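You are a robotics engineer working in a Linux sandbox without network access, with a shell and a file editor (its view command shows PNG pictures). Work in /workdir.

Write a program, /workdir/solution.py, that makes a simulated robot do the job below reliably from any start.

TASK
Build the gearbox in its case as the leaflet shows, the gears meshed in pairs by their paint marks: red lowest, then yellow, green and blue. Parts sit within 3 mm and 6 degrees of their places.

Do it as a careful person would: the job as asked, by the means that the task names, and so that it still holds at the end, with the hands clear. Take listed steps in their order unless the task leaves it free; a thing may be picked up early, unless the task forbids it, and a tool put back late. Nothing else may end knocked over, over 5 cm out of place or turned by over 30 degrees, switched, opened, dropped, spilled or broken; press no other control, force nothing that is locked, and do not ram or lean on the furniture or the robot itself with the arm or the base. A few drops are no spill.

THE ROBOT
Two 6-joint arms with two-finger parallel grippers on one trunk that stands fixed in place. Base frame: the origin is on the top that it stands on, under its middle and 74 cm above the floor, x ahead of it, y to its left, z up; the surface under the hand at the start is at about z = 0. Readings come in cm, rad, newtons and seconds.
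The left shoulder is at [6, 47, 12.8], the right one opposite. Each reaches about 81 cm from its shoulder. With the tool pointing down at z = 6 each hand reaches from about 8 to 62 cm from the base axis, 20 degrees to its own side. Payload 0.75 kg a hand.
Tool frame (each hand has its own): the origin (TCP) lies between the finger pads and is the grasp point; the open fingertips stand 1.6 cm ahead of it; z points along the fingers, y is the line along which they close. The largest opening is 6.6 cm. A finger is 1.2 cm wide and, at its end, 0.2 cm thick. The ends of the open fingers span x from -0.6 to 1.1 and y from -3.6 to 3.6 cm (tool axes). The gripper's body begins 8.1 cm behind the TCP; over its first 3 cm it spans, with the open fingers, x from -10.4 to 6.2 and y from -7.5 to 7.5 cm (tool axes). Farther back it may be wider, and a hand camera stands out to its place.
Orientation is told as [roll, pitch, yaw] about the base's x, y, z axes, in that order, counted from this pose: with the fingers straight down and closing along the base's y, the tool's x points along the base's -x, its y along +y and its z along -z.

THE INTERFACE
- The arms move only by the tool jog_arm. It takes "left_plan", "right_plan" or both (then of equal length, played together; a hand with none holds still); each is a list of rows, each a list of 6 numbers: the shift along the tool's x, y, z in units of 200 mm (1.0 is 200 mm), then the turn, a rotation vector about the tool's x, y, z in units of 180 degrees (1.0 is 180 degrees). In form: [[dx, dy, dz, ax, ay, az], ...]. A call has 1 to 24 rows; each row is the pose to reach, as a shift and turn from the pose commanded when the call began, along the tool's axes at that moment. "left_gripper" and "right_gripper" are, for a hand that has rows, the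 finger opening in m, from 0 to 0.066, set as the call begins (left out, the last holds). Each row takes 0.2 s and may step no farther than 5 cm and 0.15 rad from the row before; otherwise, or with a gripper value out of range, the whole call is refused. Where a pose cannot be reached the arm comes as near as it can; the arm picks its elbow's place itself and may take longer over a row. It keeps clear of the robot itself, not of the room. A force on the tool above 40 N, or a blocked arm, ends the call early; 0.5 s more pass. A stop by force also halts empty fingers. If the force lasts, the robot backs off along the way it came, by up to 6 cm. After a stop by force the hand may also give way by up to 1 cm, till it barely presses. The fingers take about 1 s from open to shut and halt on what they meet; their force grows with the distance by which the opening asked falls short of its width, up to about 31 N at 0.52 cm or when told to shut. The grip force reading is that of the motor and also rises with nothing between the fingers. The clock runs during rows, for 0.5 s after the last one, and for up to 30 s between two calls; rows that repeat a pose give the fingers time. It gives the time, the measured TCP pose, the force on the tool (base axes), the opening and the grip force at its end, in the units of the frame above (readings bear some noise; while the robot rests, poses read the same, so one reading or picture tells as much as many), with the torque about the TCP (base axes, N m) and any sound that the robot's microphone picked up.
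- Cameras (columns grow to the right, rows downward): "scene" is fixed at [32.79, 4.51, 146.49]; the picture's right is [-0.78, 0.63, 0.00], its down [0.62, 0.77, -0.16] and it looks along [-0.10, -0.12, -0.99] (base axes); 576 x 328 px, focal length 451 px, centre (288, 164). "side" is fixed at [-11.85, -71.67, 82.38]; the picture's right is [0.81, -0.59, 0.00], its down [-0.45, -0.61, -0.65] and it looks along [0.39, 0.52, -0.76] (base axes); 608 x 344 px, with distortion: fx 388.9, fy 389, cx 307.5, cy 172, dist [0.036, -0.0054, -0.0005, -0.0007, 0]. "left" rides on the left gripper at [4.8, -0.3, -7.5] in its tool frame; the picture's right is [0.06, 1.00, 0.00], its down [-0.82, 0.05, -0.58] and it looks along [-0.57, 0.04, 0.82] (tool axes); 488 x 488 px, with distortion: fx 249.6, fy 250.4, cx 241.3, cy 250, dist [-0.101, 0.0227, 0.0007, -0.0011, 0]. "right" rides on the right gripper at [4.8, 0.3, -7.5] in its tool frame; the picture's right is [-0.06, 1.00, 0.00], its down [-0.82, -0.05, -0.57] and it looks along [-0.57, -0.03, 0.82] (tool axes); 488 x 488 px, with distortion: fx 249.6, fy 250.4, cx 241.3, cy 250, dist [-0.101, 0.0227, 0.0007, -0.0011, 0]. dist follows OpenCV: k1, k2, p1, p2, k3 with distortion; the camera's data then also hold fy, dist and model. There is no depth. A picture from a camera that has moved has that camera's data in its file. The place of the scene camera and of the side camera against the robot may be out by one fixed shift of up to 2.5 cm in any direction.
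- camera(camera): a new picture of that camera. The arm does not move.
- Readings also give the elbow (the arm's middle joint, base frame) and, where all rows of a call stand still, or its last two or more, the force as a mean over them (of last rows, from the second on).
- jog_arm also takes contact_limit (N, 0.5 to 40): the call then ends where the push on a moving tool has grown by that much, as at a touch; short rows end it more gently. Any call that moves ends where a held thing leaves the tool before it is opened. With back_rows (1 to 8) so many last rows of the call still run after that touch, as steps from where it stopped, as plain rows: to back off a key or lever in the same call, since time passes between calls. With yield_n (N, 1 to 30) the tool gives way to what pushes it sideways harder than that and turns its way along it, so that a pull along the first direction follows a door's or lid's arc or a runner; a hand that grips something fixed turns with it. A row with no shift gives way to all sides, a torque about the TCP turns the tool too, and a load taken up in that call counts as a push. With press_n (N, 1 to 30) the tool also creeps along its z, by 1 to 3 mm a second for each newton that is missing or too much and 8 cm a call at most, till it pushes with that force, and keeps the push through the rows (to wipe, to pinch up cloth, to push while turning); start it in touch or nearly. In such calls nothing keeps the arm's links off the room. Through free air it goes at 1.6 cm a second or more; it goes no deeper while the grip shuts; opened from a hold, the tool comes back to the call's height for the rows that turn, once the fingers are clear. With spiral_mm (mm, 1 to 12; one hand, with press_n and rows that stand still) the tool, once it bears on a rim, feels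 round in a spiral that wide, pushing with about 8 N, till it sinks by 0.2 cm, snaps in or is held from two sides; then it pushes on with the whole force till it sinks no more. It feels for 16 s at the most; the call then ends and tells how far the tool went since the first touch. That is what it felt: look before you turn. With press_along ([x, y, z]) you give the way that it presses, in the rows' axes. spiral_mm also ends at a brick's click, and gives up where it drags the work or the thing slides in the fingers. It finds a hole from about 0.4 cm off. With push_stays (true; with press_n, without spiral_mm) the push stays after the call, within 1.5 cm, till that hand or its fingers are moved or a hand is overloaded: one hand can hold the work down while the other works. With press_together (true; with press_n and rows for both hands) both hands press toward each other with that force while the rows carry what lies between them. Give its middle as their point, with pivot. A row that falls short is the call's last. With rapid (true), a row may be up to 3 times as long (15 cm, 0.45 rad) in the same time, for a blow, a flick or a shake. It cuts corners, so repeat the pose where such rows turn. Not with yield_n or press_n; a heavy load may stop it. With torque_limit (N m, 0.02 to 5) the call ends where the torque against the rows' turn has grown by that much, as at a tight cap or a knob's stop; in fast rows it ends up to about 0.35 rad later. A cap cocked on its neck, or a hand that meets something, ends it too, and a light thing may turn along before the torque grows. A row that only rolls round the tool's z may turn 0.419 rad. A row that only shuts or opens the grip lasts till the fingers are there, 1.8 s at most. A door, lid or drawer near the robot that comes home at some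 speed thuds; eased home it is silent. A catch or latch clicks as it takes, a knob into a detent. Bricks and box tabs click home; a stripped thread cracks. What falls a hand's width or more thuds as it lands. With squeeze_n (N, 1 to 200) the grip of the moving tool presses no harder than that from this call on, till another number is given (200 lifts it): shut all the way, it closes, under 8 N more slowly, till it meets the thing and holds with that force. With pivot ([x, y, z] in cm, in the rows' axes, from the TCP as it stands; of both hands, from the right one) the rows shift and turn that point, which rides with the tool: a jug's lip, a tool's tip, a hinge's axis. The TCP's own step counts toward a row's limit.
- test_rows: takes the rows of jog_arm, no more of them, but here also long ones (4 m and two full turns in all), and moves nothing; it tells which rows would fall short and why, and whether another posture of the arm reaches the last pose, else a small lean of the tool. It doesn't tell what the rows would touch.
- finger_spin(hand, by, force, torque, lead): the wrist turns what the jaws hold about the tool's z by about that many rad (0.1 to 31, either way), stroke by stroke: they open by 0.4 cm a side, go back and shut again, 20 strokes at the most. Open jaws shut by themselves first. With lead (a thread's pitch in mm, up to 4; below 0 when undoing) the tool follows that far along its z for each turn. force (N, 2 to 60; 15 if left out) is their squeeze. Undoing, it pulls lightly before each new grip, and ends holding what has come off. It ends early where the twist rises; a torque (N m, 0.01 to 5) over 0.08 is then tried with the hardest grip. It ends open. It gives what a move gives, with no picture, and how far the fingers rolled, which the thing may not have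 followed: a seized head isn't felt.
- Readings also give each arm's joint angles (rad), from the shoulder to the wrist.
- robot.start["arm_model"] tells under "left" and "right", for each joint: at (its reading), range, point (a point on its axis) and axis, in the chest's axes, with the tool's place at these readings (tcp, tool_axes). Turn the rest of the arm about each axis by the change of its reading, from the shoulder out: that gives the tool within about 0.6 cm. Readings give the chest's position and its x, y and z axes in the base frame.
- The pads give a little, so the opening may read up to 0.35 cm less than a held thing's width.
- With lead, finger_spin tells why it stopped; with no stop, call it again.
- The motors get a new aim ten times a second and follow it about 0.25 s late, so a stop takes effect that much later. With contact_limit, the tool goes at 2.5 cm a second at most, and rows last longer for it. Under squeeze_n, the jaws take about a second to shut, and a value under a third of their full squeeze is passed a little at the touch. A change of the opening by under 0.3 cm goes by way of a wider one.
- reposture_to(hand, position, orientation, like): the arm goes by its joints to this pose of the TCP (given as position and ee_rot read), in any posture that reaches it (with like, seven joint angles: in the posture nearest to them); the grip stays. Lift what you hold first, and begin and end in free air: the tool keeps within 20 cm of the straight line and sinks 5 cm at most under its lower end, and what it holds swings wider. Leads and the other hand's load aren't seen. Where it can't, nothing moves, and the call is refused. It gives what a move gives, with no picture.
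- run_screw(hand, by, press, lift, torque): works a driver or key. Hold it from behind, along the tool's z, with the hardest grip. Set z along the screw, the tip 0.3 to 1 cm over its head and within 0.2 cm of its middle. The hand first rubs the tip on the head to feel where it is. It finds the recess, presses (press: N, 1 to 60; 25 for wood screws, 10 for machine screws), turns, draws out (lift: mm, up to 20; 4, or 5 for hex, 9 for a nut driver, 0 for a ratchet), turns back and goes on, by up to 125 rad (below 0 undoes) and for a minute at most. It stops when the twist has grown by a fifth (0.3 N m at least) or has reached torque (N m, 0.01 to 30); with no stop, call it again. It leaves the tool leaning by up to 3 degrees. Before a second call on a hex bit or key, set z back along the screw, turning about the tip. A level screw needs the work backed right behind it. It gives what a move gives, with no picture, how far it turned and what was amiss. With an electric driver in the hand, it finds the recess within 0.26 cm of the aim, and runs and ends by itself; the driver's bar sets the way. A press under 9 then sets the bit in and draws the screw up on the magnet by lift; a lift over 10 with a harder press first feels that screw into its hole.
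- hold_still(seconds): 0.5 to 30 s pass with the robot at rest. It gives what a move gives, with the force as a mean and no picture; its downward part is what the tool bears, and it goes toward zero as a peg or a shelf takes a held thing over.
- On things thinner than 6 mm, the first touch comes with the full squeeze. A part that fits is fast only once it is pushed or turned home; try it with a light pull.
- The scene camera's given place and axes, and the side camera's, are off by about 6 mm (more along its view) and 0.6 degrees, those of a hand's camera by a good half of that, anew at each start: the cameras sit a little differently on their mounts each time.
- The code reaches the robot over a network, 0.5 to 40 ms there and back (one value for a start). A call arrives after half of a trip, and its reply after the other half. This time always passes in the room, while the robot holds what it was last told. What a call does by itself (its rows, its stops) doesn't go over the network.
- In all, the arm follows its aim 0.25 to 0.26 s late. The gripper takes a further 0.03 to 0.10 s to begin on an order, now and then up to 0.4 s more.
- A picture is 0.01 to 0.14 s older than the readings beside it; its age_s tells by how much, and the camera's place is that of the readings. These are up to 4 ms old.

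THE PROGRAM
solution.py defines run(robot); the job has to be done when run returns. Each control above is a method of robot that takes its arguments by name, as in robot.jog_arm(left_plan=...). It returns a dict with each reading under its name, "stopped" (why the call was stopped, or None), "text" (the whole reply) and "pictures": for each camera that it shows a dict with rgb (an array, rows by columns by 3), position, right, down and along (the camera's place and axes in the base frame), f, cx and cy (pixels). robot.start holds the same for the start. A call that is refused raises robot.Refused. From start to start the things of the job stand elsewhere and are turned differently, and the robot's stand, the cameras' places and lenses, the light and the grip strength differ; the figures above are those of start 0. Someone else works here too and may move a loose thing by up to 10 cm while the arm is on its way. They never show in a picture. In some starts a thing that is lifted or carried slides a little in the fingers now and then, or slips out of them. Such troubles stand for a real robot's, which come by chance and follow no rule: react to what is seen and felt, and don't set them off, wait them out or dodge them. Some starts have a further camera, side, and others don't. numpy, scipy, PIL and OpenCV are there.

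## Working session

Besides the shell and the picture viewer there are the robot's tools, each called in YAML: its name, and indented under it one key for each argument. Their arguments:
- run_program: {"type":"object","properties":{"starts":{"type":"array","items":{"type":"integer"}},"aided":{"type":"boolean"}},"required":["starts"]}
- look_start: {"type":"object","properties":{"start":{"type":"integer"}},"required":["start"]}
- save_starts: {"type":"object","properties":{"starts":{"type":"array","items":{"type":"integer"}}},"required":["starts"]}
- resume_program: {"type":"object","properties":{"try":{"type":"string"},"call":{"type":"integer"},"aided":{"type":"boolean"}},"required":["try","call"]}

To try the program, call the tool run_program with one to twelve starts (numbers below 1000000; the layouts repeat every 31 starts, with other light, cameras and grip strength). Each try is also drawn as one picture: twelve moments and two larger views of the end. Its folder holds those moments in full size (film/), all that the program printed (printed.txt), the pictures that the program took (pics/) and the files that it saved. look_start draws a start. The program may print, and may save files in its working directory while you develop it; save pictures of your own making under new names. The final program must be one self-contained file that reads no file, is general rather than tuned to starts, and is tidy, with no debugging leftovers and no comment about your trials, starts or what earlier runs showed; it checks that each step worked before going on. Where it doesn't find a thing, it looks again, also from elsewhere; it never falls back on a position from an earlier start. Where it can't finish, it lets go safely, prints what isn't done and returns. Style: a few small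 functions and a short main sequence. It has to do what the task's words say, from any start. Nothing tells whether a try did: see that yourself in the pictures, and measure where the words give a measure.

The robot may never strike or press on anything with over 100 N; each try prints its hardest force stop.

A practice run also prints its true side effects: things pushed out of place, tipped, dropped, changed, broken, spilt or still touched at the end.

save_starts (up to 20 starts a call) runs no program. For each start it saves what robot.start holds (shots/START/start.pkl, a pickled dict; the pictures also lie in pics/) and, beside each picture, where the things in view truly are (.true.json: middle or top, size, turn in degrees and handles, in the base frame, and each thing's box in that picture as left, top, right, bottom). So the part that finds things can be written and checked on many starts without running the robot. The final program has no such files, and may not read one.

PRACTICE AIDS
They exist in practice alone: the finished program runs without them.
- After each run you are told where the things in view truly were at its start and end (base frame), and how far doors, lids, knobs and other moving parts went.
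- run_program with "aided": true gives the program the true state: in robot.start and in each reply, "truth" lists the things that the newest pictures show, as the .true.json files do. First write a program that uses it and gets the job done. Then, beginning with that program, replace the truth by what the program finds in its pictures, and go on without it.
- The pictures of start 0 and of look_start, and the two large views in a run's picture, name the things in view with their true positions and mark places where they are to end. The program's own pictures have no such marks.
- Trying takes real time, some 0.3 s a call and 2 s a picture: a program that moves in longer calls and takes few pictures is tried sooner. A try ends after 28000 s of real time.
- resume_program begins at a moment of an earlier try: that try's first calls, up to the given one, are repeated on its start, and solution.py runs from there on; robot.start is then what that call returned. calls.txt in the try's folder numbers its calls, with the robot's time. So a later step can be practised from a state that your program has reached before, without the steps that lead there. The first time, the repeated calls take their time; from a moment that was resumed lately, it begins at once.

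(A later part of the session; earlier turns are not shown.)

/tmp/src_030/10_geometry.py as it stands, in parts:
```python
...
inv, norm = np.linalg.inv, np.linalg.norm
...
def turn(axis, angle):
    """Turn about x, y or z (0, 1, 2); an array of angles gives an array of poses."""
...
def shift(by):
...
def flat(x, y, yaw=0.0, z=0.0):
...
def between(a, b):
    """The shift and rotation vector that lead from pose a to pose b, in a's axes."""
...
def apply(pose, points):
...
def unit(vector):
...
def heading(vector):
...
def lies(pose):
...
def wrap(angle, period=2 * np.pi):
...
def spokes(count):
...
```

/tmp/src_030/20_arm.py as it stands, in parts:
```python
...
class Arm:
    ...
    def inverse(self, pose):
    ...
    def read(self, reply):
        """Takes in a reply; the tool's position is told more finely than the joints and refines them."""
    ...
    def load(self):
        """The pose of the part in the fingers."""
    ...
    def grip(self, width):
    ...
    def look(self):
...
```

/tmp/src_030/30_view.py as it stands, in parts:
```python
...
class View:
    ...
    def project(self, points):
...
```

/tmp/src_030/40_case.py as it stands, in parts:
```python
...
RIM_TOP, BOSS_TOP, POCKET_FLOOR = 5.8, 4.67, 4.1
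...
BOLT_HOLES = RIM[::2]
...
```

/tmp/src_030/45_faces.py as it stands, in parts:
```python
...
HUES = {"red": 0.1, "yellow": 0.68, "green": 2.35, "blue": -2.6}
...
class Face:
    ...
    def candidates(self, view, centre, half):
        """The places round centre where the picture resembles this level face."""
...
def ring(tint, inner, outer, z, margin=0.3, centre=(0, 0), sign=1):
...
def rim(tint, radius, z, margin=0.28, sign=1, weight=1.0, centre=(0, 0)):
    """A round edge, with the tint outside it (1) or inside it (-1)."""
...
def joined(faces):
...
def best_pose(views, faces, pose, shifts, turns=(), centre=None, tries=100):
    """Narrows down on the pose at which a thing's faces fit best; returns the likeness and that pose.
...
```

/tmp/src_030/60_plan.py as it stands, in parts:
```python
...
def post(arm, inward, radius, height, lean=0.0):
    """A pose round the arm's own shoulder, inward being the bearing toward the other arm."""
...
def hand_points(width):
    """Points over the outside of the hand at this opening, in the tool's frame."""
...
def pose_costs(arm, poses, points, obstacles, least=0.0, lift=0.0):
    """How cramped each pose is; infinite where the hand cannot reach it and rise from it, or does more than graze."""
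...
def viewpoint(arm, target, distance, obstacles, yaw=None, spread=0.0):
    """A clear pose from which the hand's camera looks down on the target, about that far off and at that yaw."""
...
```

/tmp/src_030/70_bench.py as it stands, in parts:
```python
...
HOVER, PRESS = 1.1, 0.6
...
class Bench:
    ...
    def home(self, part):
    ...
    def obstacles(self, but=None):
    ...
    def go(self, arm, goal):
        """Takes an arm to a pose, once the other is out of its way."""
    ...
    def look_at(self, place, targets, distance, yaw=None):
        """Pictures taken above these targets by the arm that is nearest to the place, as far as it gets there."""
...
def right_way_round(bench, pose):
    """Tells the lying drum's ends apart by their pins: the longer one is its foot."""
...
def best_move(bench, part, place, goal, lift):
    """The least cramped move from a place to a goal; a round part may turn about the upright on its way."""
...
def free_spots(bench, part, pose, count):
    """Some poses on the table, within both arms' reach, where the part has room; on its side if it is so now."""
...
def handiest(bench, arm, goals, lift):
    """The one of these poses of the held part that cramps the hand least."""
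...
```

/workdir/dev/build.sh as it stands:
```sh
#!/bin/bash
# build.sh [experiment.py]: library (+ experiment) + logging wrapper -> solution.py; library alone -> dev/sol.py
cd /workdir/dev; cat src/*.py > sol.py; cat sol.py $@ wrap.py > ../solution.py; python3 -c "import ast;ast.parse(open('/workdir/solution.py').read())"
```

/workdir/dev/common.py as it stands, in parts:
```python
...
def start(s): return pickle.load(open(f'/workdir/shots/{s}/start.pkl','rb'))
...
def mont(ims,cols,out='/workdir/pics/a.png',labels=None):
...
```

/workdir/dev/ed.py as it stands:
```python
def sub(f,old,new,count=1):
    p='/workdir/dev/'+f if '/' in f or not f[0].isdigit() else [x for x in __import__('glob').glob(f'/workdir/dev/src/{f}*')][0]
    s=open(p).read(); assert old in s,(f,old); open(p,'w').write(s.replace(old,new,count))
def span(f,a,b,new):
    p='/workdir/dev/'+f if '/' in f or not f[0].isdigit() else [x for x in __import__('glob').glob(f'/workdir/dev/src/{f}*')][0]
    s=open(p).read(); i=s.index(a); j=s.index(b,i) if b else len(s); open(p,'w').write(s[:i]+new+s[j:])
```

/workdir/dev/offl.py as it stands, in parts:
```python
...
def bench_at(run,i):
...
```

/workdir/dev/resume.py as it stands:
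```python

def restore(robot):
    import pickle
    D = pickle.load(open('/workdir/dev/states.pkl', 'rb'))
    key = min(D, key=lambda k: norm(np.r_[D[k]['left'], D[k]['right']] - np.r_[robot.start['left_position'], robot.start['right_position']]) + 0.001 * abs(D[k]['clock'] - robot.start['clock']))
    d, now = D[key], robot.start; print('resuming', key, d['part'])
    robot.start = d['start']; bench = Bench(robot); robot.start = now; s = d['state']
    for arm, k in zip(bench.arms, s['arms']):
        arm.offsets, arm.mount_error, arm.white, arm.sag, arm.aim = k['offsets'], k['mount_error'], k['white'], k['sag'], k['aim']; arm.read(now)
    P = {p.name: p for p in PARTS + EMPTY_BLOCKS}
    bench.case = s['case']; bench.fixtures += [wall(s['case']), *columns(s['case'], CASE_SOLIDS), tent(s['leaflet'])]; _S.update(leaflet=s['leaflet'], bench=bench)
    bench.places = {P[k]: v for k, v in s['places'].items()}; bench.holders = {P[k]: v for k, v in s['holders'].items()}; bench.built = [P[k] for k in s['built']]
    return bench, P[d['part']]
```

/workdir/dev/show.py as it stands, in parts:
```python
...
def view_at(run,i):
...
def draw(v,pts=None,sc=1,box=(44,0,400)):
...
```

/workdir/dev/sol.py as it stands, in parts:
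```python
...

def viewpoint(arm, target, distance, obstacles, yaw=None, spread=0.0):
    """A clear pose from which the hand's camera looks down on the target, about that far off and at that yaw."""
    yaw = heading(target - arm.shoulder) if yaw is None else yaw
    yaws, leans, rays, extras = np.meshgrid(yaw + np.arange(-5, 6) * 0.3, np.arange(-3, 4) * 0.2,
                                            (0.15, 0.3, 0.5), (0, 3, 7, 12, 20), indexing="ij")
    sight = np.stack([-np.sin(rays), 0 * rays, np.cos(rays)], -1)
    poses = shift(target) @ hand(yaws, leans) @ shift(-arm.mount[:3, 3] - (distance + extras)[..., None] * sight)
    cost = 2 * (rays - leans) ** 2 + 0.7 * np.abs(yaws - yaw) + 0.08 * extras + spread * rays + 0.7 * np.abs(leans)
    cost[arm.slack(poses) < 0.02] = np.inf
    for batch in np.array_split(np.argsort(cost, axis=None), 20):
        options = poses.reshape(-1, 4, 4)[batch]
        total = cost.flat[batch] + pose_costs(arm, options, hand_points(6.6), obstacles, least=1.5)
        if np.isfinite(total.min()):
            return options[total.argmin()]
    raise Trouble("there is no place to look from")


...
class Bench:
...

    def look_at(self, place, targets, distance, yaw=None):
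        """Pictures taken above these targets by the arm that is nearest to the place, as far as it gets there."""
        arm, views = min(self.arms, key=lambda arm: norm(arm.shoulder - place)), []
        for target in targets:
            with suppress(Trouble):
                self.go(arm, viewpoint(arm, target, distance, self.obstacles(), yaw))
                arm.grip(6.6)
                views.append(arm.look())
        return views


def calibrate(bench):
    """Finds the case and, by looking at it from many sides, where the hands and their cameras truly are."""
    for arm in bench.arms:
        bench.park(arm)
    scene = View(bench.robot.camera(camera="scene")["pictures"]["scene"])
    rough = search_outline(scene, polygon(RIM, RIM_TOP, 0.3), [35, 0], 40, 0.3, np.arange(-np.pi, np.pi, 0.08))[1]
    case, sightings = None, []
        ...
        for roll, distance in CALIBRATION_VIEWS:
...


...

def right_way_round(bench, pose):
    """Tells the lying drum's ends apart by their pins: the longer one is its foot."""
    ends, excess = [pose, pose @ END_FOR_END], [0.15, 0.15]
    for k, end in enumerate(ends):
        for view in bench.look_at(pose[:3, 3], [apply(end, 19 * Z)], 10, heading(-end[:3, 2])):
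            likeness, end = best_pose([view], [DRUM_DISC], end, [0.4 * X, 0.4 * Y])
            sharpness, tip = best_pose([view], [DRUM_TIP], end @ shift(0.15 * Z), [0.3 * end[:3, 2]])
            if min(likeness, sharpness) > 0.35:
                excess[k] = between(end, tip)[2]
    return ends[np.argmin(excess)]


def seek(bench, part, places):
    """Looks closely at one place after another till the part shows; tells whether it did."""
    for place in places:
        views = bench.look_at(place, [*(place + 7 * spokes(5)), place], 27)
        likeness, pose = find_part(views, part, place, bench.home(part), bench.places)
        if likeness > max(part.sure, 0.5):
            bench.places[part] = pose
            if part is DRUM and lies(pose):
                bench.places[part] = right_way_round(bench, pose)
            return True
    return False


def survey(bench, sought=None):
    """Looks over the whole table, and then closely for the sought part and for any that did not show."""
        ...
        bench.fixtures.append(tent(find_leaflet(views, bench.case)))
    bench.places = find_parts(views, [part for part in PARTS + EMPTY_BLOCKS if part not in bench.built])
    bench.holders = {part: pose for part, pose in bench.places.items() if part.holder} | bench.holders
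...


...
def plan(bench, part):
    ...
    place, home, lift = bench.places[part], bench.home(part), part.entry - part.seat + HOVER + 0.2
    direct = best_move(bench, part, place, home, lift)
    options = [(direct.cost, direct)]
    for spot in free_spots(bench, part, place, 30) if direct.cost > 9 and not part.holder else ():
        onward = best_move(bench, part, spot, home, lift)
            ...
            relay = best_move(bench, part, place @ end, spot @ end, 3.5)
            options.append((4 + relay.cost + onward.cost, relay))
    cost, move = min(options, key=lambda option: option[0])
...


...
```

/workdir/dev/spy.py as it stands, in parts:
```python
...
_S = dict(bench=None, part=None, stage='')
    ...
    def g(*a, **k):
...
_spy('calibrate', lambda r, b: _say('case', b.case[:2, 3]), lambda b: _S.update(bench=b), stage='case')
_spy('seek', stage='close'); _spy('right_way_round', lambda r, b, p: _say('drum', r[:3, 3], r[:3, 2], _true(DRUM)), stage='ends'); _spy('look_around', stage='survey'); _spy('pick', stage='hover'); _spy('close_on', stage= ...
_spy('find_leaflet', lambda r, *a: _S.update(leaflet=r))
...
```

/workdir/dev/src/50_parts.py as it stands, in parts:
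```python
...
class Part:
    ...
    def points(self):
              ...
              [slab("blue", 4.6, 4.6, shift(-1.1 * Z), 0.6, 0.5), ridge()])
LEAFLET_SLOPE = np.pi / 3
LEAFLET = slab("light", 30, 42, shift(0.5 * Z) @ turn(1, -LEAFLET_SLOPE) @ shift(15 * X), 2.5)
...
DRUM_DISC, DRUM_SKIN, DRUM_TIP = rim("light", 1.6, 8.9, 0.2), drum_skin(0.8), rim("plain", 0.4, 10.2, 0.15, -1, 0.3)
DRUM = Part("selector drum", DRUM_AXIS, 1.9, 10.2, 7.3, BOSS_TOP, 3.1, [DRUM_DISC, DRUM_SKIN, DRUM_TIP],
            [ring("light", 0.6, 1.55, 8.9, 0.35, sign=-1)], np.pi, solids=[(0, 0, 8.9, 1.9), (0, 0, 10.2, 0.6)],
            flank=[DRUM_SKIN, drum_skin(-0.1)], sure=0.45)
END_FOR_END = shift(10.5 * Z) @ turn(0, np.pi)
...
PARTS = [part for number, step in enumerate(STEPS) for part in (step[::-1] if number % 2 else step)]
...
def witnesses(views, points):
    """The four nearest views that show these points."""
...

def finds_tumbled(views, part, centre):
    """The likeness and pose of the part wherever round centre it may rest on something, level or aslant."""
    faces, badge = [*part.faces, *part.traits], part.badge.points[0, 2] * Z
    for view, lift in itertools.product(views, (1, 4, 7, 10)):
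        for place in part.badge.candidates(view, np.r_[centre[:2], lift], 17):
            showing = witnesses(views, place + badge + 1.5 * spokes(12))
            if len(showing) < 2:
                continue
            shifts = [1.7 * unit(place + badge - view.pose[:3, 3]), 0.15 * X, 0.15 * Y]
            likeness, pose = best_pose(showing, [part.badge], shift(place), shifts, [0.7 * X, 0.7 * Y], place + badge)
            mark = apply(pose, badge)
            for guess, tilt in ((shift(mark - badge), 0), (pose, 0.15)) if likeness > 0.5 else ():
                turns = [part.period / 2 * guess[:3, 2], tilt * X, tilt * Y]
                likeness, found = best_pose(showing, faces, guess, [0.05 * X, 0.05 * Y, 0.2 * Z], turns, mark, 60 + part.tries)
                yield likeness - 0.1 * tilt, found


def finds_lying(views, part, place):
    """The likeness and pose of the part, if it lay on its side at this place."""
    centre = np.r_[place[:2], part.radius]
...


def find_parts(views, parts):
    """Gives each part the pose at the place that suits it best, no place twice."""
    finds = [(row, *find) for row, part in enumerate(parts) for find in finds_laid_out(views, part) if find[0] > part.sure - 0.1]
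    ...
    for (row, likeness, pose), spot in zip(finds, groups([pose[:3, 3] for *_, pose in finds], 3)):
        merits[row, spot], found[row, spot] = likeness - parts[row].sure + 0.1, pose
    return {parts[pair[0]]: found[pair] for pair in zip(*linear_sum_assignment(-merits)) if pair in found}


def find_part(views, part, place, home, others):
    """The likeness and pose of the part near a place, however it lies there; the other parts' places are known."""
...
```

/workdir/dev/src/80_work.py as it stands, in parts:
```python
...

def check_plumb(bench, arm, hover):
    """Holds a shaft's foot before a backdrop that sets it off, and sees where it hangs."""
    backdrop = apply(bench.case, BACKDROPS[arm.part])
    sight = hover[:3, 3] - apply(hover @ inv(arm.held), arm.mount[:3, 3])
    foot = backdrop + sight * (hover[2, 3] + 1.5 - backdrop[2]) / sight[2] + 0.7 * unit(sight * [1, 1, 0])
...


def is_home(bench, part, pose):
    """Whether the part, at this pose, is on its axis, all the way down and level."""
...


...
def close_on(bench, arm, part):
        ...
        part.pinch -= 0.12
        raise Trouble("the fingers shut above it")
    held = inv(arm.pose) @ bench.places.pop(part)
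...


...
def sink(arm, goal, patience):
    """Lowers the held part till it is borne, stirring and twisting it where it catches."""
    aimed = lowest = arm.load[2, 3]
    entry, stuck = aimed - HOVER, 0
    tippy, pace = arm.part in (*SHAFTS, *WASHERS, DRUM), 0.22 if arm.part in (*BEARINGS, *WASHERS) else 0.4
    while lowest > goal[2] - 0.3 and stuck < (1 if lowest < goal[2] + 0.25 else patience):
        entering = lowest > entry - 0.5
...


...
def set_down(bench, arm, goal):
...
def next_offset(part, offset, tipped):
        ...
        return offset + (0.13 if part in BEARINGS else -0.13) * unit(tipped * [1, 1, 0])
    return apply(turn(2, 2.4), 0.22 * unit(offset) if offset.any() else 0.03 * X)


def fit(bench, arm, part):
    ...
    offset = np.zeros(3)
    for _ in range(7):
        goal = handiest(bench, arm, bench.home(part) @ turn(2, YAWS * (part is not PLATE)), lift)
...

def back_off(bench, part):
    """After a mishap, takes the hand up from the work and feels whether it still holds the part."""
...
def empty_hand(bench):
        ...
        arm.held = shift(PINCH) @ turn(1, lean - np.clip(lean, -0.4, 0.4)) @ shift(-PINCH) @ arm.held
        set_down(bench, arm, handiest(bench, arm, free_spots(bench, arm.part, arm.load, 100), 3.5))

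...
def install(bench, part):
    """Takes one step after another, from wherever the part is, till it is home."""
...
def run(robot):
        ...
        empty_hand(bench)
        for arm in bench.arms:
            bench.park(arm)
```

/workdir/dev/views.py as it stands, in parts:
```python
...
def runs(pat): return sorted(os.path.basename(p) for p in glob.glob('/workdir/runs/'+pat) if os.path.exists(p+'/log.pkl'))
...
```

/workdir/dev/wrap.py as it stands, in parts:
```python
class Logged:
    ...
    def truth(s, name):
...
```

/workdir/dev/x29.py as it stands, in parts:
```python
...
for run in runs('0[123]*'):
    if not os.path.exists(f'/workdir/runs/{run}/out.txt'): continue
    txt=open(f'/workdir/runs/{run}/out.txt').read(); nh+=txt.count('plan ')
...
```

```bash
cd /workdir/dev; cat > /tmp/e2.py <<'E'
from ed import *
sub('80','stuck < (1 if lowest < goal[2] + 0.25 else patience)','stuck < (1 if height < goal[2] + 0.25 else patience)')
sub('80','aimed = lowest = arm.load[2, 3]','aimed = lowest = height = arm.load[2, 3]')
sub('80','the fingers shut above it','the fingers shut on nothing')
sub('80','0.22 * unit(offset) if offset.any()','np.hypot(norm(offset), 0.15) * unit(offset) if offset.any()')
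sub('80','for _ in range(7):','for _ in range(10):')
sub('80','''        set_down(bench, arm, handiest(bench, arm, free_spots(bench, arm.part, arm.load, 100), 3.5))''',
'''        hover = handiest(bench, arm, shift(HOVER * Z) @ free_spots(bench, arm.part, arm.load, 100), 2.5)
        set_down(bench, arm, shift(-HOVER * Z) @ hover)''')
sub('70','''    for arm in bench.arms:
        pick = pose_costs(arm, picks, jaws, obstacles, lift=3.5) + 5 * np.abs(picks[..., 2, 1])
        put = pose_costs(arm, puts, hand_points(2 * part.radius + 0.7), obstacles, lift=lift)
''','''    overhang = 3 * (norm(part.grips[:, None, :2] - part.solids[:, :2].mean(0), axis=2) > 3.5)
    for arm in bench.arms:
        pick = pose_costs(arm, picks, jaws, obstacles, lift=3.5) + 5 * np.abs(picks[..., 2, 1]) + overhang
        put = pose_costs(arm, puts, hand_points(2 * part.radius + 0.7), obstacles, lift=lift)
        if part.height > 5:  # an outstretched arm is too unsteady for a long part
            put += 15 * np.maximum(1.15 - arm.inverse(shift(lift * Z) @ puts)[..., 2], 0) ** 2
''')
span('70','    def look_at(','def calibrate','''    def look_at(self, place, sights, distance):
        """Pictures of targets, each at its own yaw, by the arm that is nearest to the place and as far as it gets there."""
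        arm, views = min(self.arms, key=lambda arm: norm(arm.shoulder - place)), []
        for target, yaw in sorted(sights, key=lambda sight: wrap(sight[1] - heading(place - arm.shoulder))):
            with suppress(Trouble):
                self.go(arm, viewpoint(arm, target, distance, self.obstacles(), yaw))
                arm.grip(6.6)
                views.append(arm.look())
        return views


''')
span('70','def right_way_round','def survey','''def right_way_round(bench, pose):
    """Tells the lying drum's ends apart by their pins, of which the foot has the longer; and whether both showed."""
    ends, excess = [pose, pose @ END_FOR_END], [0, 0]
    for k, end in enumerate(ends):
        for view in bench.look_at(pose[:3, 3], [(apply(end, 19 * Z), heading(-end[:3, 2]))], 10):
            likeness, end = best_pose([view], [DRUM_DISC], end, [0.4 * X, 0.4 * Y])
            sharpness, tip = best_pose([view], [DRUM_TIP], end @ shift(0.15 * Z), [0.3 * end[:3, 2]])
            excess[k] = (between(end, tip)[2] - 0.15) * (min(likeness, sharpness) > 0.45)
    return ends[np.argmin(excess)], np.prod(excess) < 0


def seek(bench, part, places):
    """Looks closely and from all sides at one place after another till the part shows; tells whether it did."""
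    for place in places:
        views = bench.look_at(place, [(place - 6 * spoke, heading(spoke)) for spoke in spokes(7)], 25)
        likeness, pose = find_part(views, part, place, bench.home(part), bench.places)
        if likeness > max(part.sure, 0.5):
            bench.places[part] = pose
            return True
    return False


''')
sub('60','''def viewpoint(arm, target, distance, obstacles, yaw=None, spread=0.0):''','''def viewpoint(arm, target, distance, obstacles, yaw, spread=0.0):''')
sub('60','''    yaw = heading(target - arm.shoulder) if yaw is None else yaw
''','')
sub('70','if part not in bench.built])','if part not in bench.built], bench.places)')
sub('50','''def find_parts(views, parts):
    """Gives each part the pose at the place that suits it best, no place twice."""''','''def find_parts(views, parts, earlier):
    """Gives each part the pose at the place that suits it best, above all its earlier one; no place twice."""''')
sub('50','''        merits[row, spot], found[row, spot] = likeness - parts[row].sure + 0.1, pose''','''        unmoved = parts[row] in earlier and norm((earlier[parts[row]] - pose)[:3, 3]) < 2
        merits[row, spot], found[row, spot] = likeness - parts[row].sure + 0.1 + 0.3 * unmoved, pose''')
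sub('70','''    direct = best_move(bench, part, place, home, lift)
''','''    place, known = right_way_round(bench, place) if part is DRUM and lies(place) else (place, True)
    direct = best_move(bench, part, place, home, lift)
    direct.cost += 0 if known else 100
''')
E
PYTHONPATH=$PYTHONPATH:. python3 /tmp/e2.py; sed -i "s/_say('drum', r\[:3, 3\], r\[:3, 2\], _true(DRUM))/_say('drum', r[0][:3, 3], r[0][:3, 2], r[1], _true(DRUM))/" spy.py; ./build.sh spy.py
cat > x30.py <<'E'
from offl import *
import offl, sys
D=pickle.load(open('states.pkl','rb')); seen={}
offl.pickle=type('P',(),{'load':staticmethod(lambda f:D)})
P={p.name:p for p in PARTS}
for (run,i),d in sorted(D.items(),reverse=True):
    lay=int(run.split('start')[1])%31; p=P[d['part']]
    if p.height<5 or p.name in seen.setdefault(lay,{}): continue
    b=bench_at(run,i); lift=p.entry-p.seat+HOVER+0.2
    if p not in b.places: continue
    m=best_move(b,p,b.places[p],b.home(p),lift)
    seen[lay][p.name]='%s %4.1f %s %4.1f e%.2f/%.2f'%(p.name[0],m.cost,m.arm.side[0],np.arcsin(m.grasp[2,0]),m.arm.inverse(m.start@m.grasp)[2],m.arm.inverse(shift(lift*Z)@m.goal@m.grasp)[2])
for lay in sorted(seen): print(lay,*sorted(seen[lay].values()),sep=' | ')
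E
python3 x30.py
```

```text
0 | i  0.6 l -0.6 e1.63/1.14 | o  0.0 r -0.1 e2.08/1.51 | s  1.2 r -0.4 e0.96/1.06
1 | i  0.1 l -0.2 e1.65/1.23 | o  0.4 r -0.5 e1.69/1.18 | s  1.6 l -0.2 e1.62/0.96
2 | i  0.1 l -0.1 e1.52/1.24 | o  0.2 r -0.4 e1.41/1.19 | s  0.9 l -0.1 e2.37/1.04
3 | i  0.1 l -0.2 e1.20/1.19 | o  2.0 r  0.8 e1.24/1.12 | s  2.5 l -0.3 e0.87/1.05
4 | i  0.2 l -0.4 e1.66/1.15 | o  0.0 r -0.1 e1.50/1.28 | s  4.2 l  0.9 e1.74/1.00
5 | i  0.1 l -0.2 e1.69/1.22 | o  0.4 r -0.5 e1.73/1.17 | s  4.1 l  0.7 e1.45/1.09
6 | i  0.1 l -0.2 e1.52/1.21 | o  0.4 r -0.5 e1.80/1.17 | s  1.9 l -0.2 e1.07/0.92
7 | i  0.1 l -0.2 e1.42/1.19 | o  0.4 r -0.5 e1.63/1.19 | s  3.7 l  0.7 e2.33/1.06
8 | i  0.4 l -0.5 e1.36/1.19 | o  0.2 r -0.4 e1.33/1.13 | s  7.0 l  0.9 e2.00/0.77
9 | i  0.2 l -0.4 e1.80/1.17 | o  0.0 r -0.1 e1.80/1.30 | s  4.2 l  0.9 e2.22/1.02
10 | i  0.2 l -0.3 e1.34/1.09 | o  0.1 r -0.3 e1.53/1.15 | s  4.2 l -0.4 e1.46/0.88
11 | i  0.1 l -0.2 e1.72/1.13 | o  0.0 r -0.2 e1.39/1.16 | s  2.7 l -0.3 e1.45/0.99
12 | i  0.1 l -0.2 e1.66/1.24 | o  0.4 r -0.5 e1.80/1.20 | s  2.4 l  0.2 e2.47/1.04
13 | i  0.1 l -0.2 e1.69/1.15 | o  0.0 r -0.2 e1.51/1.16 | s  2.4 l -0.3 e1.53/1.01
14 | i  0.9 r -0.6 e0.96/1.34 | o  0.0 r -0.1 e1.45/1.32 | s 12.1 l  0.9 e2.21/0.79
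15 | i  0.1 l -0.2 e1.34/1.21 | o  0.4 r -0.5 e1.74/1.15 | s  1.9 l -0.2 e1.92/0.93
16 | i  0.4 l -0.5 e1.34/1.17 | o  0.2 r -0.4 e1.40/1.11 | s  7.0 l  0.9 e1.16/1.00
17 | i  0.1 l -0.1 e1.74/1.39 | o  0.1 r -0.3 e1.52/1.19 | s  0.5 l  0.1 e2.07/1.10
18 | i  0.4 l -0.5 e1.71/1.10 | o  0.0 r -0.1 e1.34/1.14 | s  6.1 l  0.9 e1.96/0.84
19 | i  0.1 l -0.2 e1.79/1.14 | o  0.0 r -0.2 e1.71/1.12 | s  2.4 l -0.3 e1.54/1.00
20 | i  0.4 l -0.5 e1.50/1.20 | o  0.2 r -0.4 e1.42/1.11 | s  6.6 l -0.5 e1.38/0.78
21 | i  0.1 l -0.2 e2.24/1.28 | o  0.0 r -0.1 e1.51/1.16 | s  1.4 l -0.2 e1.43/1.02
22 | i  0.4 l -0.5 e1.16/1.13 | o  0.2 r -0.4 e1.30/1.10 | s  7.5 l -0.6 e2.58/0.84
23 | i  0.4 l -0.5 e1.52/1.16 | o  0.2 r -0.4 e1.54/1.12 | s  7.2 l -0.6 e1.36/0.89
24 | i  0.4 l -0.5 e1.34/1.20 | o  0.3 r -0.4 e1.39/1.06 | s  8.7 l  0.9 e1.46/0.76
25 | i  0.4 l -0.4 e1.25/1.06 | o  0.3 r -0.4 e1.32/1.09
26 | i  0.4 l -0.5 e1.20/1.16 | o  0.3 r -0.4 e1.71/1.09 | s  7.4 l -0.6 e2.51/0.89
27 | i  0.9 r -0.6 e0.97/1.68 | o  0.0 r -0.1 e1.70/1.68
29 | i  0.8 l -0.6 e1.09/1.02 | o  0.0 r -0.1 e1.32/1.30 | s  3.7 r  0.8 e0.80/1.16
30 | i  0.1 l -0.2 e1.68/1.26 | o  0.0 r -0.1 e1.62/1.20 | s  1.4 l -0.2 e2.08/1.00
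```

```bash
cd /workdir/dev; cat > /tmp/e3.py <<'E'
from ed import *
sub('70','''    options = [(direct.cost, direct)]
    for spot in free_spots(bench, part, place, 30) if direct.cost > 9 and not part.holder else ():''','''    options, detour = [(direct.cost, direct)], 15 if part is DRUM and not lies(place) else 4
    for spot in free_spots(bench, part, place, 30) if direct.cost > detour + 5 and not part.holder else ():''')
sub('70','options.append((4 + relay.cost','options.append((detour + relay.cost')
sub('50','''LEAFLET_SLOPE =''','''BOLT_RIMS = joined([rim("light", 0.3, RIM_TOP, centre=hole) for hole in BOLT_HOLES])
LEAFLET_SLOPE =''')
sub('80','''def is_home(''','''def case_drift(bench, view):
    """How far off the case appears from where the hand is now."""
    likeness, case = best_pose([view], [BOLT_RIMS], bench.case, [0.6 * X, 0.6 * Y])
    return (case - bench.case)[:3, 3] * (likeness > 0.6)


def is_home(''')
sub('80','''            check_plumb(bench, arm, hover)
''','''            check_plumb(bench, arm, hover)
        if part is DRUM:
            goal, hover = shift(case_drift(bench, arm.look())) @ [goal, hover]
''')
E
PYTHONPATH=$PYTHONPATH:. python3 /tmp/e3.py; cat > x_lost.py <<'E'


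def run(robot):
    if 'left_position' not in robot.start: robot.start = robot.hold_still(seconds=0.5)
    bench, part = restore(robot, KEY); _S['part'] = part
    bench.busy = min(bench.arms, key=lambda arm: norm((arm.pose - bench.case)[:2, 3]))
    for arm in bench.arms: arm.aim = arm.motors if arm is bench.busy else arm.inverse(post(arm, 0.1, 26, 24)) - arm.offsets + arm.sag
    back_off(bench, part)
    try: install(bench, part)
    except Trouble as t: print(t)
KEY = ('030_start56', 449)
E
sed -i 's/def restore(robot):/def restore(robot, key=None):/; s/    key = min(D/    key = key or min(D/' resume.py; ./build.sh spy.py resume.py x_lost.py; sed -n 466,472p ../runs/030_start56/calls.txt | cut -c1-150
```

```text
466 717.9 s jog_arm
467 720.0 s jog_arm
468 722.2 s jog_arm
469 723.5 s jog_arm
470 724.3 s jog_arm
471 726.2 s jog_arm
472 727.4 s jog_arm
```

resume_program:
  try: "030_start56"
  call: 468
  aided: true

```text
start 56: the program ran to its end; ended at 1286 s after 394 calls; force stops 0; side effects: none; picture: runs/031_start56/film.png
truly, at the start (base frame, cm): small ball bearing middle [17.1, 4.5, 0.6], turned 126.0 degrees; input shaft middle [54.1, 16.1, 7.0], turned -65.0 degrees; red marked input gear middle [39.9, 16.2, 0.9], turned 117.0 degrees; yellow marked input gear middle [31.8, 9.8, 0.9], turned 178.0 degrees; green marked input gear middle [40.4, 24.3, 0.9], turned -104.0 degrees; blue marked input gear middle [32.8, 26.8, 0.9], turned -174.0 degrees; small shaft washer middle [29.3, 38.8, 1.5], turned -87.0 degrees; large ball bearing middle [51.2, -48.0, 0.6], turned 88.0 degrees; output shaft middle [50.9, -12.8, 6.4], turned -101.0 degrees; red marked output gear middle [40.8, -26.6, 0.9], turned 90.0 degrees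; yellow marked output gear middle [52.6, -34.6, 0.9], turned 45.0 degrees; green marked output gear middle [22.9, -3.9, 0.9], turned -127.0 degrees; blue marked output gear middle [40.6, -16.5, 0.9], turned -77.0 degrees; large shaft washer middle [28.8, -27.4, 1.5], turned -52.0 degrees; selector drum middle [40.2, 46.4, 5.1], turned 167.0 degrees; bearing plate middle [15.0, -13.6, 0.5], turned 81.0 degrees
truly, at the end (base frame, cm): small ball bearing middle [42.0, 2.2, 4.7], turned 140.0 degrees; input shaft middle [42.0, 2.2, 8.4], turned -91.0 degrees; red marked input gear middle [42.0, 2.2, 6.1], turned 52.0 degrees; yellow marked input gear middle [42.0, 2.2, 7.8], turned 112.0 degrees; green marked input gear middle [50.3, 0.7, 4.6], turned -35.0 degrees; blue marked input gear middle [32.8, 26.8, 0.9], turned -174.0 degrees; small shaft washer middle [29.3, 38.8, 1.5], turned -87.0 degrees; large ball bearing middle [42.0, -2.2, 4.7], turned 138.0 degrees; output shaft middle [42.0, -2.3, 7.8], turned -94.0 degrees; red marked output gear middle [42.0, -2.2, 6.1], turned 118.0 degrees; yellow marked output gear middle [42.0, -2.3, 7.8], turned 90.0 degrees; green marked output gear middle [22.9, -3.9, 0.9], turned -127.0 degrees; blue marked output gear middle [40.6, -16.5, 0.9], turned -77.0 degrees; large shaft washer middle [28.8, -27.4, 1.5], turned -52.0 degrees; selector drum middle [40.2, 46.4, 5.1], turned 167.0 degrees; bearing plate middle [15.0, -13.6, 0.5], turned 81.0 degrees
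```

```bash
cd /workdir/dev; cut -c1-160 ../runs/031_start56/out.txt | head -20; python3 - <<'E'
from views import *
L=log('031_start56'); 
if 'arm_model' not in L[0]['r'] or 'left' not in L[0]['r'].get('pictures',{}):
    L[0]['r']=log('030_start56')[0]['r']; pickle.dump(L,open('/workdir/runs/031_start56/log.pkl','wb'))
ii=[i for i,l in enumerate(L) if l['call']=='camera'][:14]; print(ii)
V=[view_at('031_start56',i) for i in ii]
for v in V: print(v.i,v.pose[:3,3].round(1))
mont([draw(v) for v in V[6:]],4,labels=[str(v.i) for v in V[6:]])
E
```

```text
resuming ('030_start56', 449) green marked input gear
[2 724s] ===== green marked input gear T[50.3, 0.7, 4.6] tilt 131 z[1.7, 7.6]
[23 751s] find gig at [42.07  2.47  0.  ] 7 0.00 [41.94  2.35  8.6 ] [0. 0. 1.] T[50.3, 0.7, 4.6] tilt 131 z[1.7, 7.6]
[46 786s] find gig at [42.99  0.17  4.  ] 7 0.00 [41.99  2.39  8.6 ] [0. 0. 1.] T[50.3, 0.7, 4.6] tilt 131 z[1.7, 7.6]
[127 899s] find gig at [ 15.5 -14.    2. ] 7 0.00 T[50.3, 0.7, 4.6] tilt 131 z[1.7, 7.6]
[150 937s] find gig at [42.5  48.25  2.  ] 7 0.00 T[50.3, 0.7, 4.6] tilt 131 z[1.7, 7.6]
[174 970s] find gig at [ 61.25 -28.25   2.  ] 7 0.00 T[50.3, 0.7, 4.6] tilt 131 z[1.7, 7.6]
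[198 1004s] find gig at [59.75 14.5   2.  ] 7 0.00 T[50.3, 0.7, 4.6] tilt 131 z[1.7, 7.6]
[198 1004s] stock; off: [('gig', None)]
[221 1036s] find gig at [57.08 15.16  0.  ] 7 0.00 T[50.3, 0.7, 4.6] tilt 131 z[1.7, 7.6]
[244 1069s] find gig at [42.99  0.17  4.  ] 7 0.01 [42.05  2.29  8.6 ] [0. 0. 1.] T[50.3, 0.7, 4.6] tilt 131 z[1.7, 7.6]
[325 1181s] find gig at [ 15.5 -14.    2. ] 7 0.00 T[50.3, 0.7, 4.6] tilt 131 z[1.7, 7.6]
[348 1217s] find gig at [42.5  48.25  2.  ] 7 0.00 T[50.3, 0.7, 4.6] tilt 131 z[1.7, 7.6]
[371 1251s] find gig at [54.5   1.75  2.  ] 7 0.49 [49.66  0.96  4.14] [ 0.74 -0.03  0.67] T[50.3, 0.7, 4.6] tilt 131 z[1.7, 7.6]
[394 1286s] find gig at [ 62.75 -28.25   2.  ] 7 0.00 T[50.3, 0.7, 4.6] tilt 131 z[1.7, 7.6]
[394 1286s] stock; off: [('gig', None)]
the green marked input gear could not be fitted
[5, 8, 11, 14, 17, 20, 23, 28, 31, 34, 37, 40, 43, 46]
5 [45.4  0.6 26.9]
8 [45.1  4.4 27.1]
11 [45.  15.5 23.8]
14 [34.  12.8 23.4]
17 [28.6  2.3 24. ]
20 [39.3 -0.2 27.5]
23 [42.6  2.3 24. ]
28 [43.3 -0.2 27.4]
31 [46.1  2.5 28. ]
34 [47.  17.7 26.1]
37 [34.9 10.4 27.2]
40 [24.8 -0.1 26.1]
43 [39.6 -2.8 27.9]
46 [43.8 -3.5 29.1]
```

View /workdir/pics/a.png

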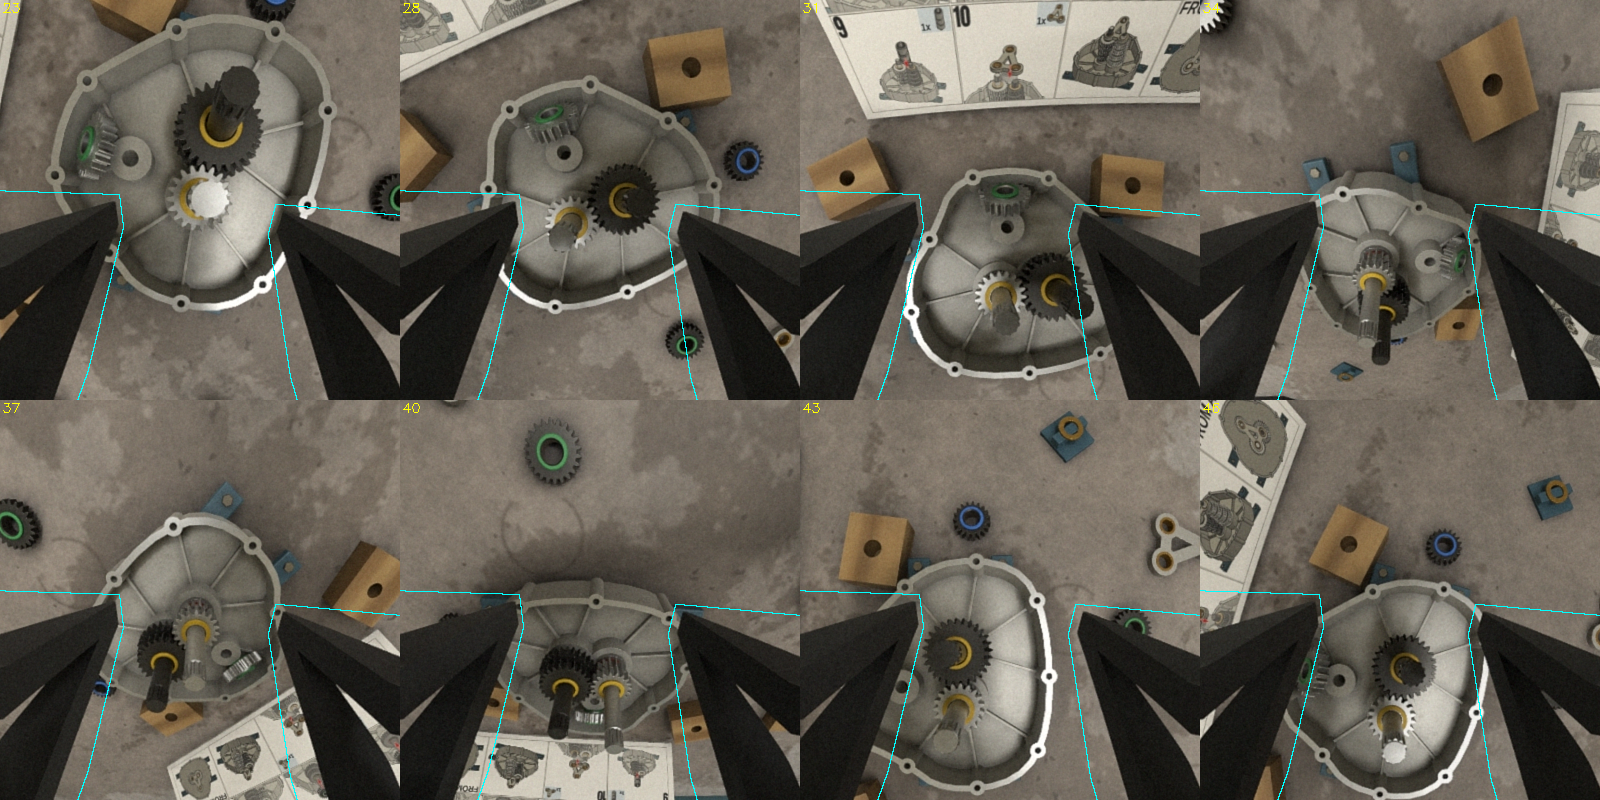

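```bash
cd /workdir/dev; cat > x31.py <<'E'
"""cache groups of 'close' views"""
from views import *
import re
out=[]
for run in runs('019*')+runs('021*')+runs('022*')+runs('027*')+runs('030*')+runs('031*'):
    txt=open(f'/workdir/runs/{run}/out.txt').read()
    F=re.findall(r'\[(\d+) \d+s\] find (\w+) at \[([^\]]*)\] (\d+)',txt)
    if not F: continue
    L=log(run); AB={''.join(w[0] for w in n.replace('marked ','').split()):n for n in P}
    for n,ab,pl,cnt in F:
        if ab in('is','os','sd'): continue
        ii=[i for i,l in enumerate(L[:int(n)+1]) if l['call']=='camera'][-int(cnt):]
        V=[view_at(run,i) for i in ii]
        for v in V: v.arm.robot=None; v.part=None; v.rgb=v.rgb.astype(np.float16)
        out.append((run,int(n),AB[ab],np.array(pl.split(),float),V))
pickle.dump(out,open('/tmp/w/close.pkl','wb')); print(len(out))
E
python3 x31.py; cat > x32.py <<'E'
from views import *
import time
np.set_printoptions(precision=1,suppress=True,linewidth=200)
PP={p.name:p for p in S.PARTS+S.EMPTY_BLOCKS}
for run,n,name,place,V in pickle.load(open('/tmp/w/close.pkl','rb'))[int(sys.argv[1])::2]:
    part=P[name]; t=V[-1].truth[name]; st=V[-1].state
    for v in V: v.rgb=v.rgb.astype(np.float32)
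    far=np.hypot(*(place-t['centre'])[:2]); t0=time.time()
    lk,pose=S.find_part(V,part,place,st['case']@S.flat(*part.axis,z=part.seat),{PP[k]:q for k,q in st['places'].items() if k!=name})
    e=S.norm(S.apply(pose,[-2.9,-.85,.4] if part is S.PLATE else [0,0,part.height/2])-t['centre']) if pose is not None else 99
    tl=min(t['tilt'],180-t['tilt'])
    if not(e<1.5 and lk>0.6 and tl<5) and not (far>15 and lk<0.4): print(run,n,name[:14],'far %.0f lk %.2f err %.1f'%(far,lk,e),'tilt',tl,'%.0f'%np.degrees(np.arccos(pose[2,2])) if pose is not None else '','%.0fs'%(time.time()-t0),flush=True)
E
(python3 x32.py 0 > /tmp/a0 & python3 x32.py 1 > /tmp/a1; wait); sort /tmp/a0 /tmp/a1
```

```text
75
022_start34 363 yellow marked  far 5 lk 0.00 err 99.0 tilt 0  0s
022_start36 161 large ball bea far 8 lk 0.01 err 45.3 tilt 0 0 0s
022_start55 125 small ball bea far 8 lk 0.00 err 45.9 tilt 0 0 0s
022_start55 134 small ball bea far 48 lk 0.68 err 50.7 tilt 0 8 0s
027_start34 848 bearing plate far 6 lk 0.57 err 0.6 tilt 0 nan 93s
027_start34 874 bearing plate far 6 lk 0.56 err 0.6 tilt 0 0 90s
030_start56 1071 green marked o far 14 lk 0.00 err 3.9 tilt 0 0 0s
030_start56 488 green marked i far 8 lk 0.00 err 9.6 tilt 49 0 0s
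030_start56 506 green marked i far 7 lk 0.00 err 9.6 tilt 49 0 0s
030_start56 583 green marked i far 28 lk 0.67 err 28.0 tilt 49 0 3s
030_start56 601 green marked o far 14 lk 0.00 err 99.0 tilt 0  2s
030_start56 693 green marked i far 28 lk 0.66 err 28.9 tilt 49 0 3s
030_start56 750 green marked o far 1 lk 0.00 err 4.0 tilt 0 0 4s
030_start56 768 green marked o far 2 lk 0.00 err 4.0 tilt 0 0 6s
030_start56 901 green marked o far 14 lk 0.00 err 4.0 tilt 0 0 0s
030_start56 938 green marked o far 2 lk 0.00 err 3.9 tilt 0 0 6s
030_start65 118 bearing plate far 3 lk 0.56 err 0.5 tilt 0 0 78s
031_start56 23 green marked i far 8 lk 0.00 err 9.7 tilt 49 0 1s
031_start56 244 green marked i far 7 lk 0.01 err 9.6 tilt 49 0 1s
031_start56 371 green marked i far 4 lk 0.49 err 0.3 tilt 49 48 3s
031_start56 46 green marked i far 7 lk 0.00 err 9.7 tilt 49 0 1s/workdir/dev/x32.py:12: RuntimeWarning: invalid value encountered in arccos
  if not(e<1.5 and lk>0.6 and tl<5) and not (far>15 and lk<0.4): print(run,n,name[:14],'far %.0f lk %.2f err %.1f'%(far,lk,e),'tilt',tl,'%.0f'%np.degrees(np.arccos(pose[2,2])) if pose is not None else '','%.0fs'%(time.time()-t0),flush=True)
```

```bash
cd /workdir/dev; cat > /tmp/e4.py <<'E'
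from ed import *
span('50','def finds_tumbled','def finds_lying','''def finds_tumbled(views, part, centre):
    """The likeness and pose of the part wherever round centre it may rest on something, level or aslant."""
    faces, badge = [*part.faces, *part.traits], part.badge.points[0, 2] * Z
    shapes = [part.badge] + [ring(part.badge.tint, -1, 0.9, badge[2], 0.9)] * (part.badge.tint in HUES)
    for view, lift, shape in itertools.product(views, (1, 4, 7, 10), shapes):
        for place in shape.candidates(view, np.r_[centre[:2], lift], 17):
            showing = witnesses(views, place + badge + 1.5 * spokes(12))[:3]
            if len(showing) < 2:
                continue
            shifts = [1.7 * unit(place + badge - view.pose[:3, 3]), 0.3 * X, 0.3 * Y]
            likeness, pose = best_pose(showing, [part.badge], shift(place), shifts, [0.9 * X, 0.9 * Y], place + badge, 150)
            mark = apply(pose, badge)
            for guess, tilt in ((shift(mark - badge), 0), (pose, 0.15)) if likeness > 0.5 else ():
                turns = [part.period / 2 * guess[:3, 2], tilt * X, tilt * Y]
                likeness, found = best_pose(showing, faces, guess, [0.05 * X, 0.05 * Y, 0.2 * Z], turns, mark, 60 + part.tries)
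                yield likeness - 0.1 * tilt, found


''')
E
PYTHONPATH=$PYTHONPATH:. python3 /tmp/e4.py; ./build.sh spy.py; grep -B3 -A3 "^\[363" ../runs/022_start34/out.txt | cut -c1-140;  grep -B2 -A2 "^\[161" ../runs/022_start36/out.txt | cut -c1-140; grep -B2 -A3 "^\[125" ../runs/022_start55/out.txt | cut -c1-140; (python3 x32.py 0 > /tmp/a0 & python3 x32.py 1 > /tmp/a1; wait) 2>/dev/null; sort /tmp/a0 /tmp/a1
```

```text
      see hover 0.98 [ 0.06 -0.02  0.02] 
      see hover 0.98 [ 0.04 -0.02  0.04] [ 0.    0.01 -0.  ]
The yellow marked input gear: the left arm was stopped (stopped in row 8 (left hand): the held thing left the tool; the commanded pose is no
[363 566s] find yig at [25.21 10.08  0.  ] 3 0.00 T[22.2, 13.8, 0.9] tilt 0 z[0.0, 1.7]
[372 574s] find yig at [43.47  9.84  4.  ] 3 0.00 T[22.2, 13.8, 0.9] tilt 0 z[0.0, 1.7]
[441 674s] find yig at [22.76 13.84  0.  ] 3 0.86 [22.73 13.79  0.02] [0. 0. 1.] T[22.2, 13.8, 0.9] tilt 0 z[0.0, 1.7]
[441 674s] stock; off: []
      see hover 0.06 [-0.16  0.26  0.27] 
The large ball bearing: it is no longer where it was.
[161 262s] find lbb at [ 19.68 -30.74   0.  ] 3 0.00 T[17.1, -37.8, 0.6] tilt 0 z[0.0, 1.1]
[171 273s] find lbb at [37.76  5.09  4.  ] 3 0.73 [37.45  6.37  0.  ] [0. 0. 1.] T[17.1, -37.8, 0.6] tilt 0 z[0.0, 1.1]
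The large ball bearing: no hand can take it to its place.
      see hover 0.1 [ 0.13 -0.13  0.29] 
The small ball bearing: it is no longer where it was.
[125 198s] find sbb at [14.01 32.72  0.  ] 3 0.00 T[16.5, 40.2, 0.6] tilt 0 z[0.0, 1.1]
[134 206s] find sbb at [43.45  0.28  4.  ] 3 0.00 T[16.5, 40.2, 0.6] tilt 0 z[0.0, 1.1]
[204 306s] find sbb at [16.46 40.09  0.  ] 3 0.93 [16.43 40.05  0.  ] [0. 0. 1.] T[16.5, 40.2, 0.6] tilt 0 z[0.0, 1.1]
[213 316s] find sd at [63.5  30.25  2.  ] 3 0.77 [62.28 31.16  1.9 ] [ 0.96 -0.26  0.  ] T[67.2, 29.2, 1.9] tilt 90 z[-0.4, 4.1]
Still running in the background as job /tmp/bash_jobs.1000/9f3c9e7f0e72 (pid 12142).
```

```bash
sort /tmp/a0 /tmp/a1
```

```text
022_start34 363 yellow marked  far 5 lk 0.00 err 99.0 tilt 0  1s
022_start36 161 large ball bea far 8 lk 0.01 err 45.3 tilt 0 0 1s
022_start55 125 small ball bea far 8 lk 0.00 err 45.9 tilt 0 0 1s
022_start55 134 small ball bea far 48 lk 0.68 err 50.7 tilt 0 8 2s
027_start34 848 bearing plate far 6 lk 0.58 err 0.6 tilt 0 nan 130s
027_start34 874 bearing plate far 6 lk 0.57 err 0.6 tilt 0 0 128s
030_start56 1071 green marked o far 14 lk 0.00 err 3.9 tilt 0 0 2s
030_start56 488 green marked i far 8 lk 0.00 err 9.6 tilt 49 0 3s
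030_start56 506 green marked i far 7 lk 0.00 err 9.6 tilt 49 0 2s
030_start56 583 green marked i far 28 lk 0.70 err 28.0 tilt 49 0 4s
030_start56 601 green marked o far 14 lk 0.00 err 99.0 tilt 0  3s
030_start56 693 green marked i far 28 lk 0.70 err 28.9 tilt 49 0 6s
030_start56 750 green marked o far 1 lk 0.00 err 4.0 tilt 0 0 7s
030_start56 768 green marked o far 2 lk 0.00 err 4.0 tilt 0 0 10s
030_start56 901 green marked o far 14 lk 0.00 err 4.0 tilt 0 0 2s
030_start56 938 green marked o far 2 lk 0.00 err 3.9 tilt 0 0 11s
030_start65 118 bearing plate far 3 lk 0.58 err 0.5 tilt 0 0 126s
031_start56 23 green marked i far 8 lk 0.41 err 0.5 tilt 49 49 4s
031_start56 244 green marked i far 7 lk 0.01 err 9.6 tilt 49 0 3s
031_start56 371 green marked i far 4 lk 0.48 err 0.3 tilt 49 48 7s
031_start56 46 green marked i far 7 lk 0.36 err 0.3 tilt 49 49 3s
```

```bash
cd /workdir/dev; cat > x33.py <<'E'
from views import *
np.set_printoptions(precision=2,suppress=True,linewidth=200)
PP={p.name:p for p in S.PARTS+S.EMPTY_BLOCKS}
G=[g for g in pickle.load(open('/tmp/w/close.pkl','rb')) if g[0]=='031_start56' and g[1] in(23,46,244,371)]
pickle.dump(G,open('/tmp/w/close56.pkl','wb'))
ims=[]
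for run,n,name,place,V in G:
    part=P[name]
    for v in V: v.rgb=v.rgb.astype(np.float32)
    pose=S.shift([49.66,0.96,4.14])@S.turn(1,0.84); mark=S.apply(pose,1.66*S.Z)
    W=S.witnesses(V,mark+1.5*S.spokes(12))
    lk,pose=S.best_pose(W[:3],[part.badge],pose,0.4*np.eye(3),[.1*S.X,.1*S.Y],mark)
    print(n,lk,pose[:3,3],pose[:3,2])
    for v in W:
        print('  ',v.i,v.pose[:3,3],np.array([f.likeness(v,pose@S.turn(2,np.linspace(0,.3,12))).max() for f in [*part.faces,*part.traits]]))
        c=v.project(mark[None])[0].astype(int)
        if n in(46,371): ims.append(draw(v,S.apply(pose,1.7*S.Z+0.895*S.spokes(12)),5,(c[0]-40,c[1]-40,80)))
mont(ims,4)
E
python3 x33.py
```

```text
23 0.5626360414752778 [49.59  0.91  4.38] [ 0.72 -0.01  0.69]
   23 [42.63  2.27 24.03] [ 0.5   0.51  0.09 -0.11]
   5 [45.44  0.6  26.89] [ 0.6   0.61  0.12 -0.1 ]
   8 [45.12  4.35 27.15] [ 0.59  0.57  0.11 -0.05]
   14 [34.02 12.79 23.37] [-0.18  0.08  0.02  0.26]
46 0.44437233639812623 [49.58  0.9   4.28] [ 0.73 -0.    0.68]
   31 [46.06  2.5  27.98] [ 0.6   0.59  0.08 -0.03]
   28 [43.33 -0.22 27.36] [ 0.62  0.6   0.07 -0.07]
   37 [34.86 10.36 27.17] [ 0.01  0.17 -0.01 -0.05]
   40 [24.81 -0.05 26.06] [-0.08  0.03  0.11  0.36]
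244 0.43933874985905913 [49.64  0.88  4.14] [0.73 0.01 0.69]
   229 [46.16  2.4  27.95] [ 0.59  0.57  0.11 -0.05]
   226 [43.31 -0.25 27.16] [ 0.58  0.58  0.09 -0.09]
   235 [34.84 10.33 27.16] [ 0.    0.17  0.02 -0.01]
   238 [24.86 -0.07 26.14] [ 0.05 -0.01  0.09  0.41]
371 0.6950318822731697 [49.66  0.9   4.16] [0.73 0.01 0.69]
   356 [53.23  5.09 24.78] [ 0.65  0.66  0.1  -0.17]
   371 [53.75  6.14 24.31] [ 0.76  0.77  0.18 -0.27]
   353 [53.56  2.16 25.88] [ 0.72  0.68  0.09 -0.24]
   368 [51.42  7.51 24.73] [ 0.67  0.68  0.15 -0.18]
```

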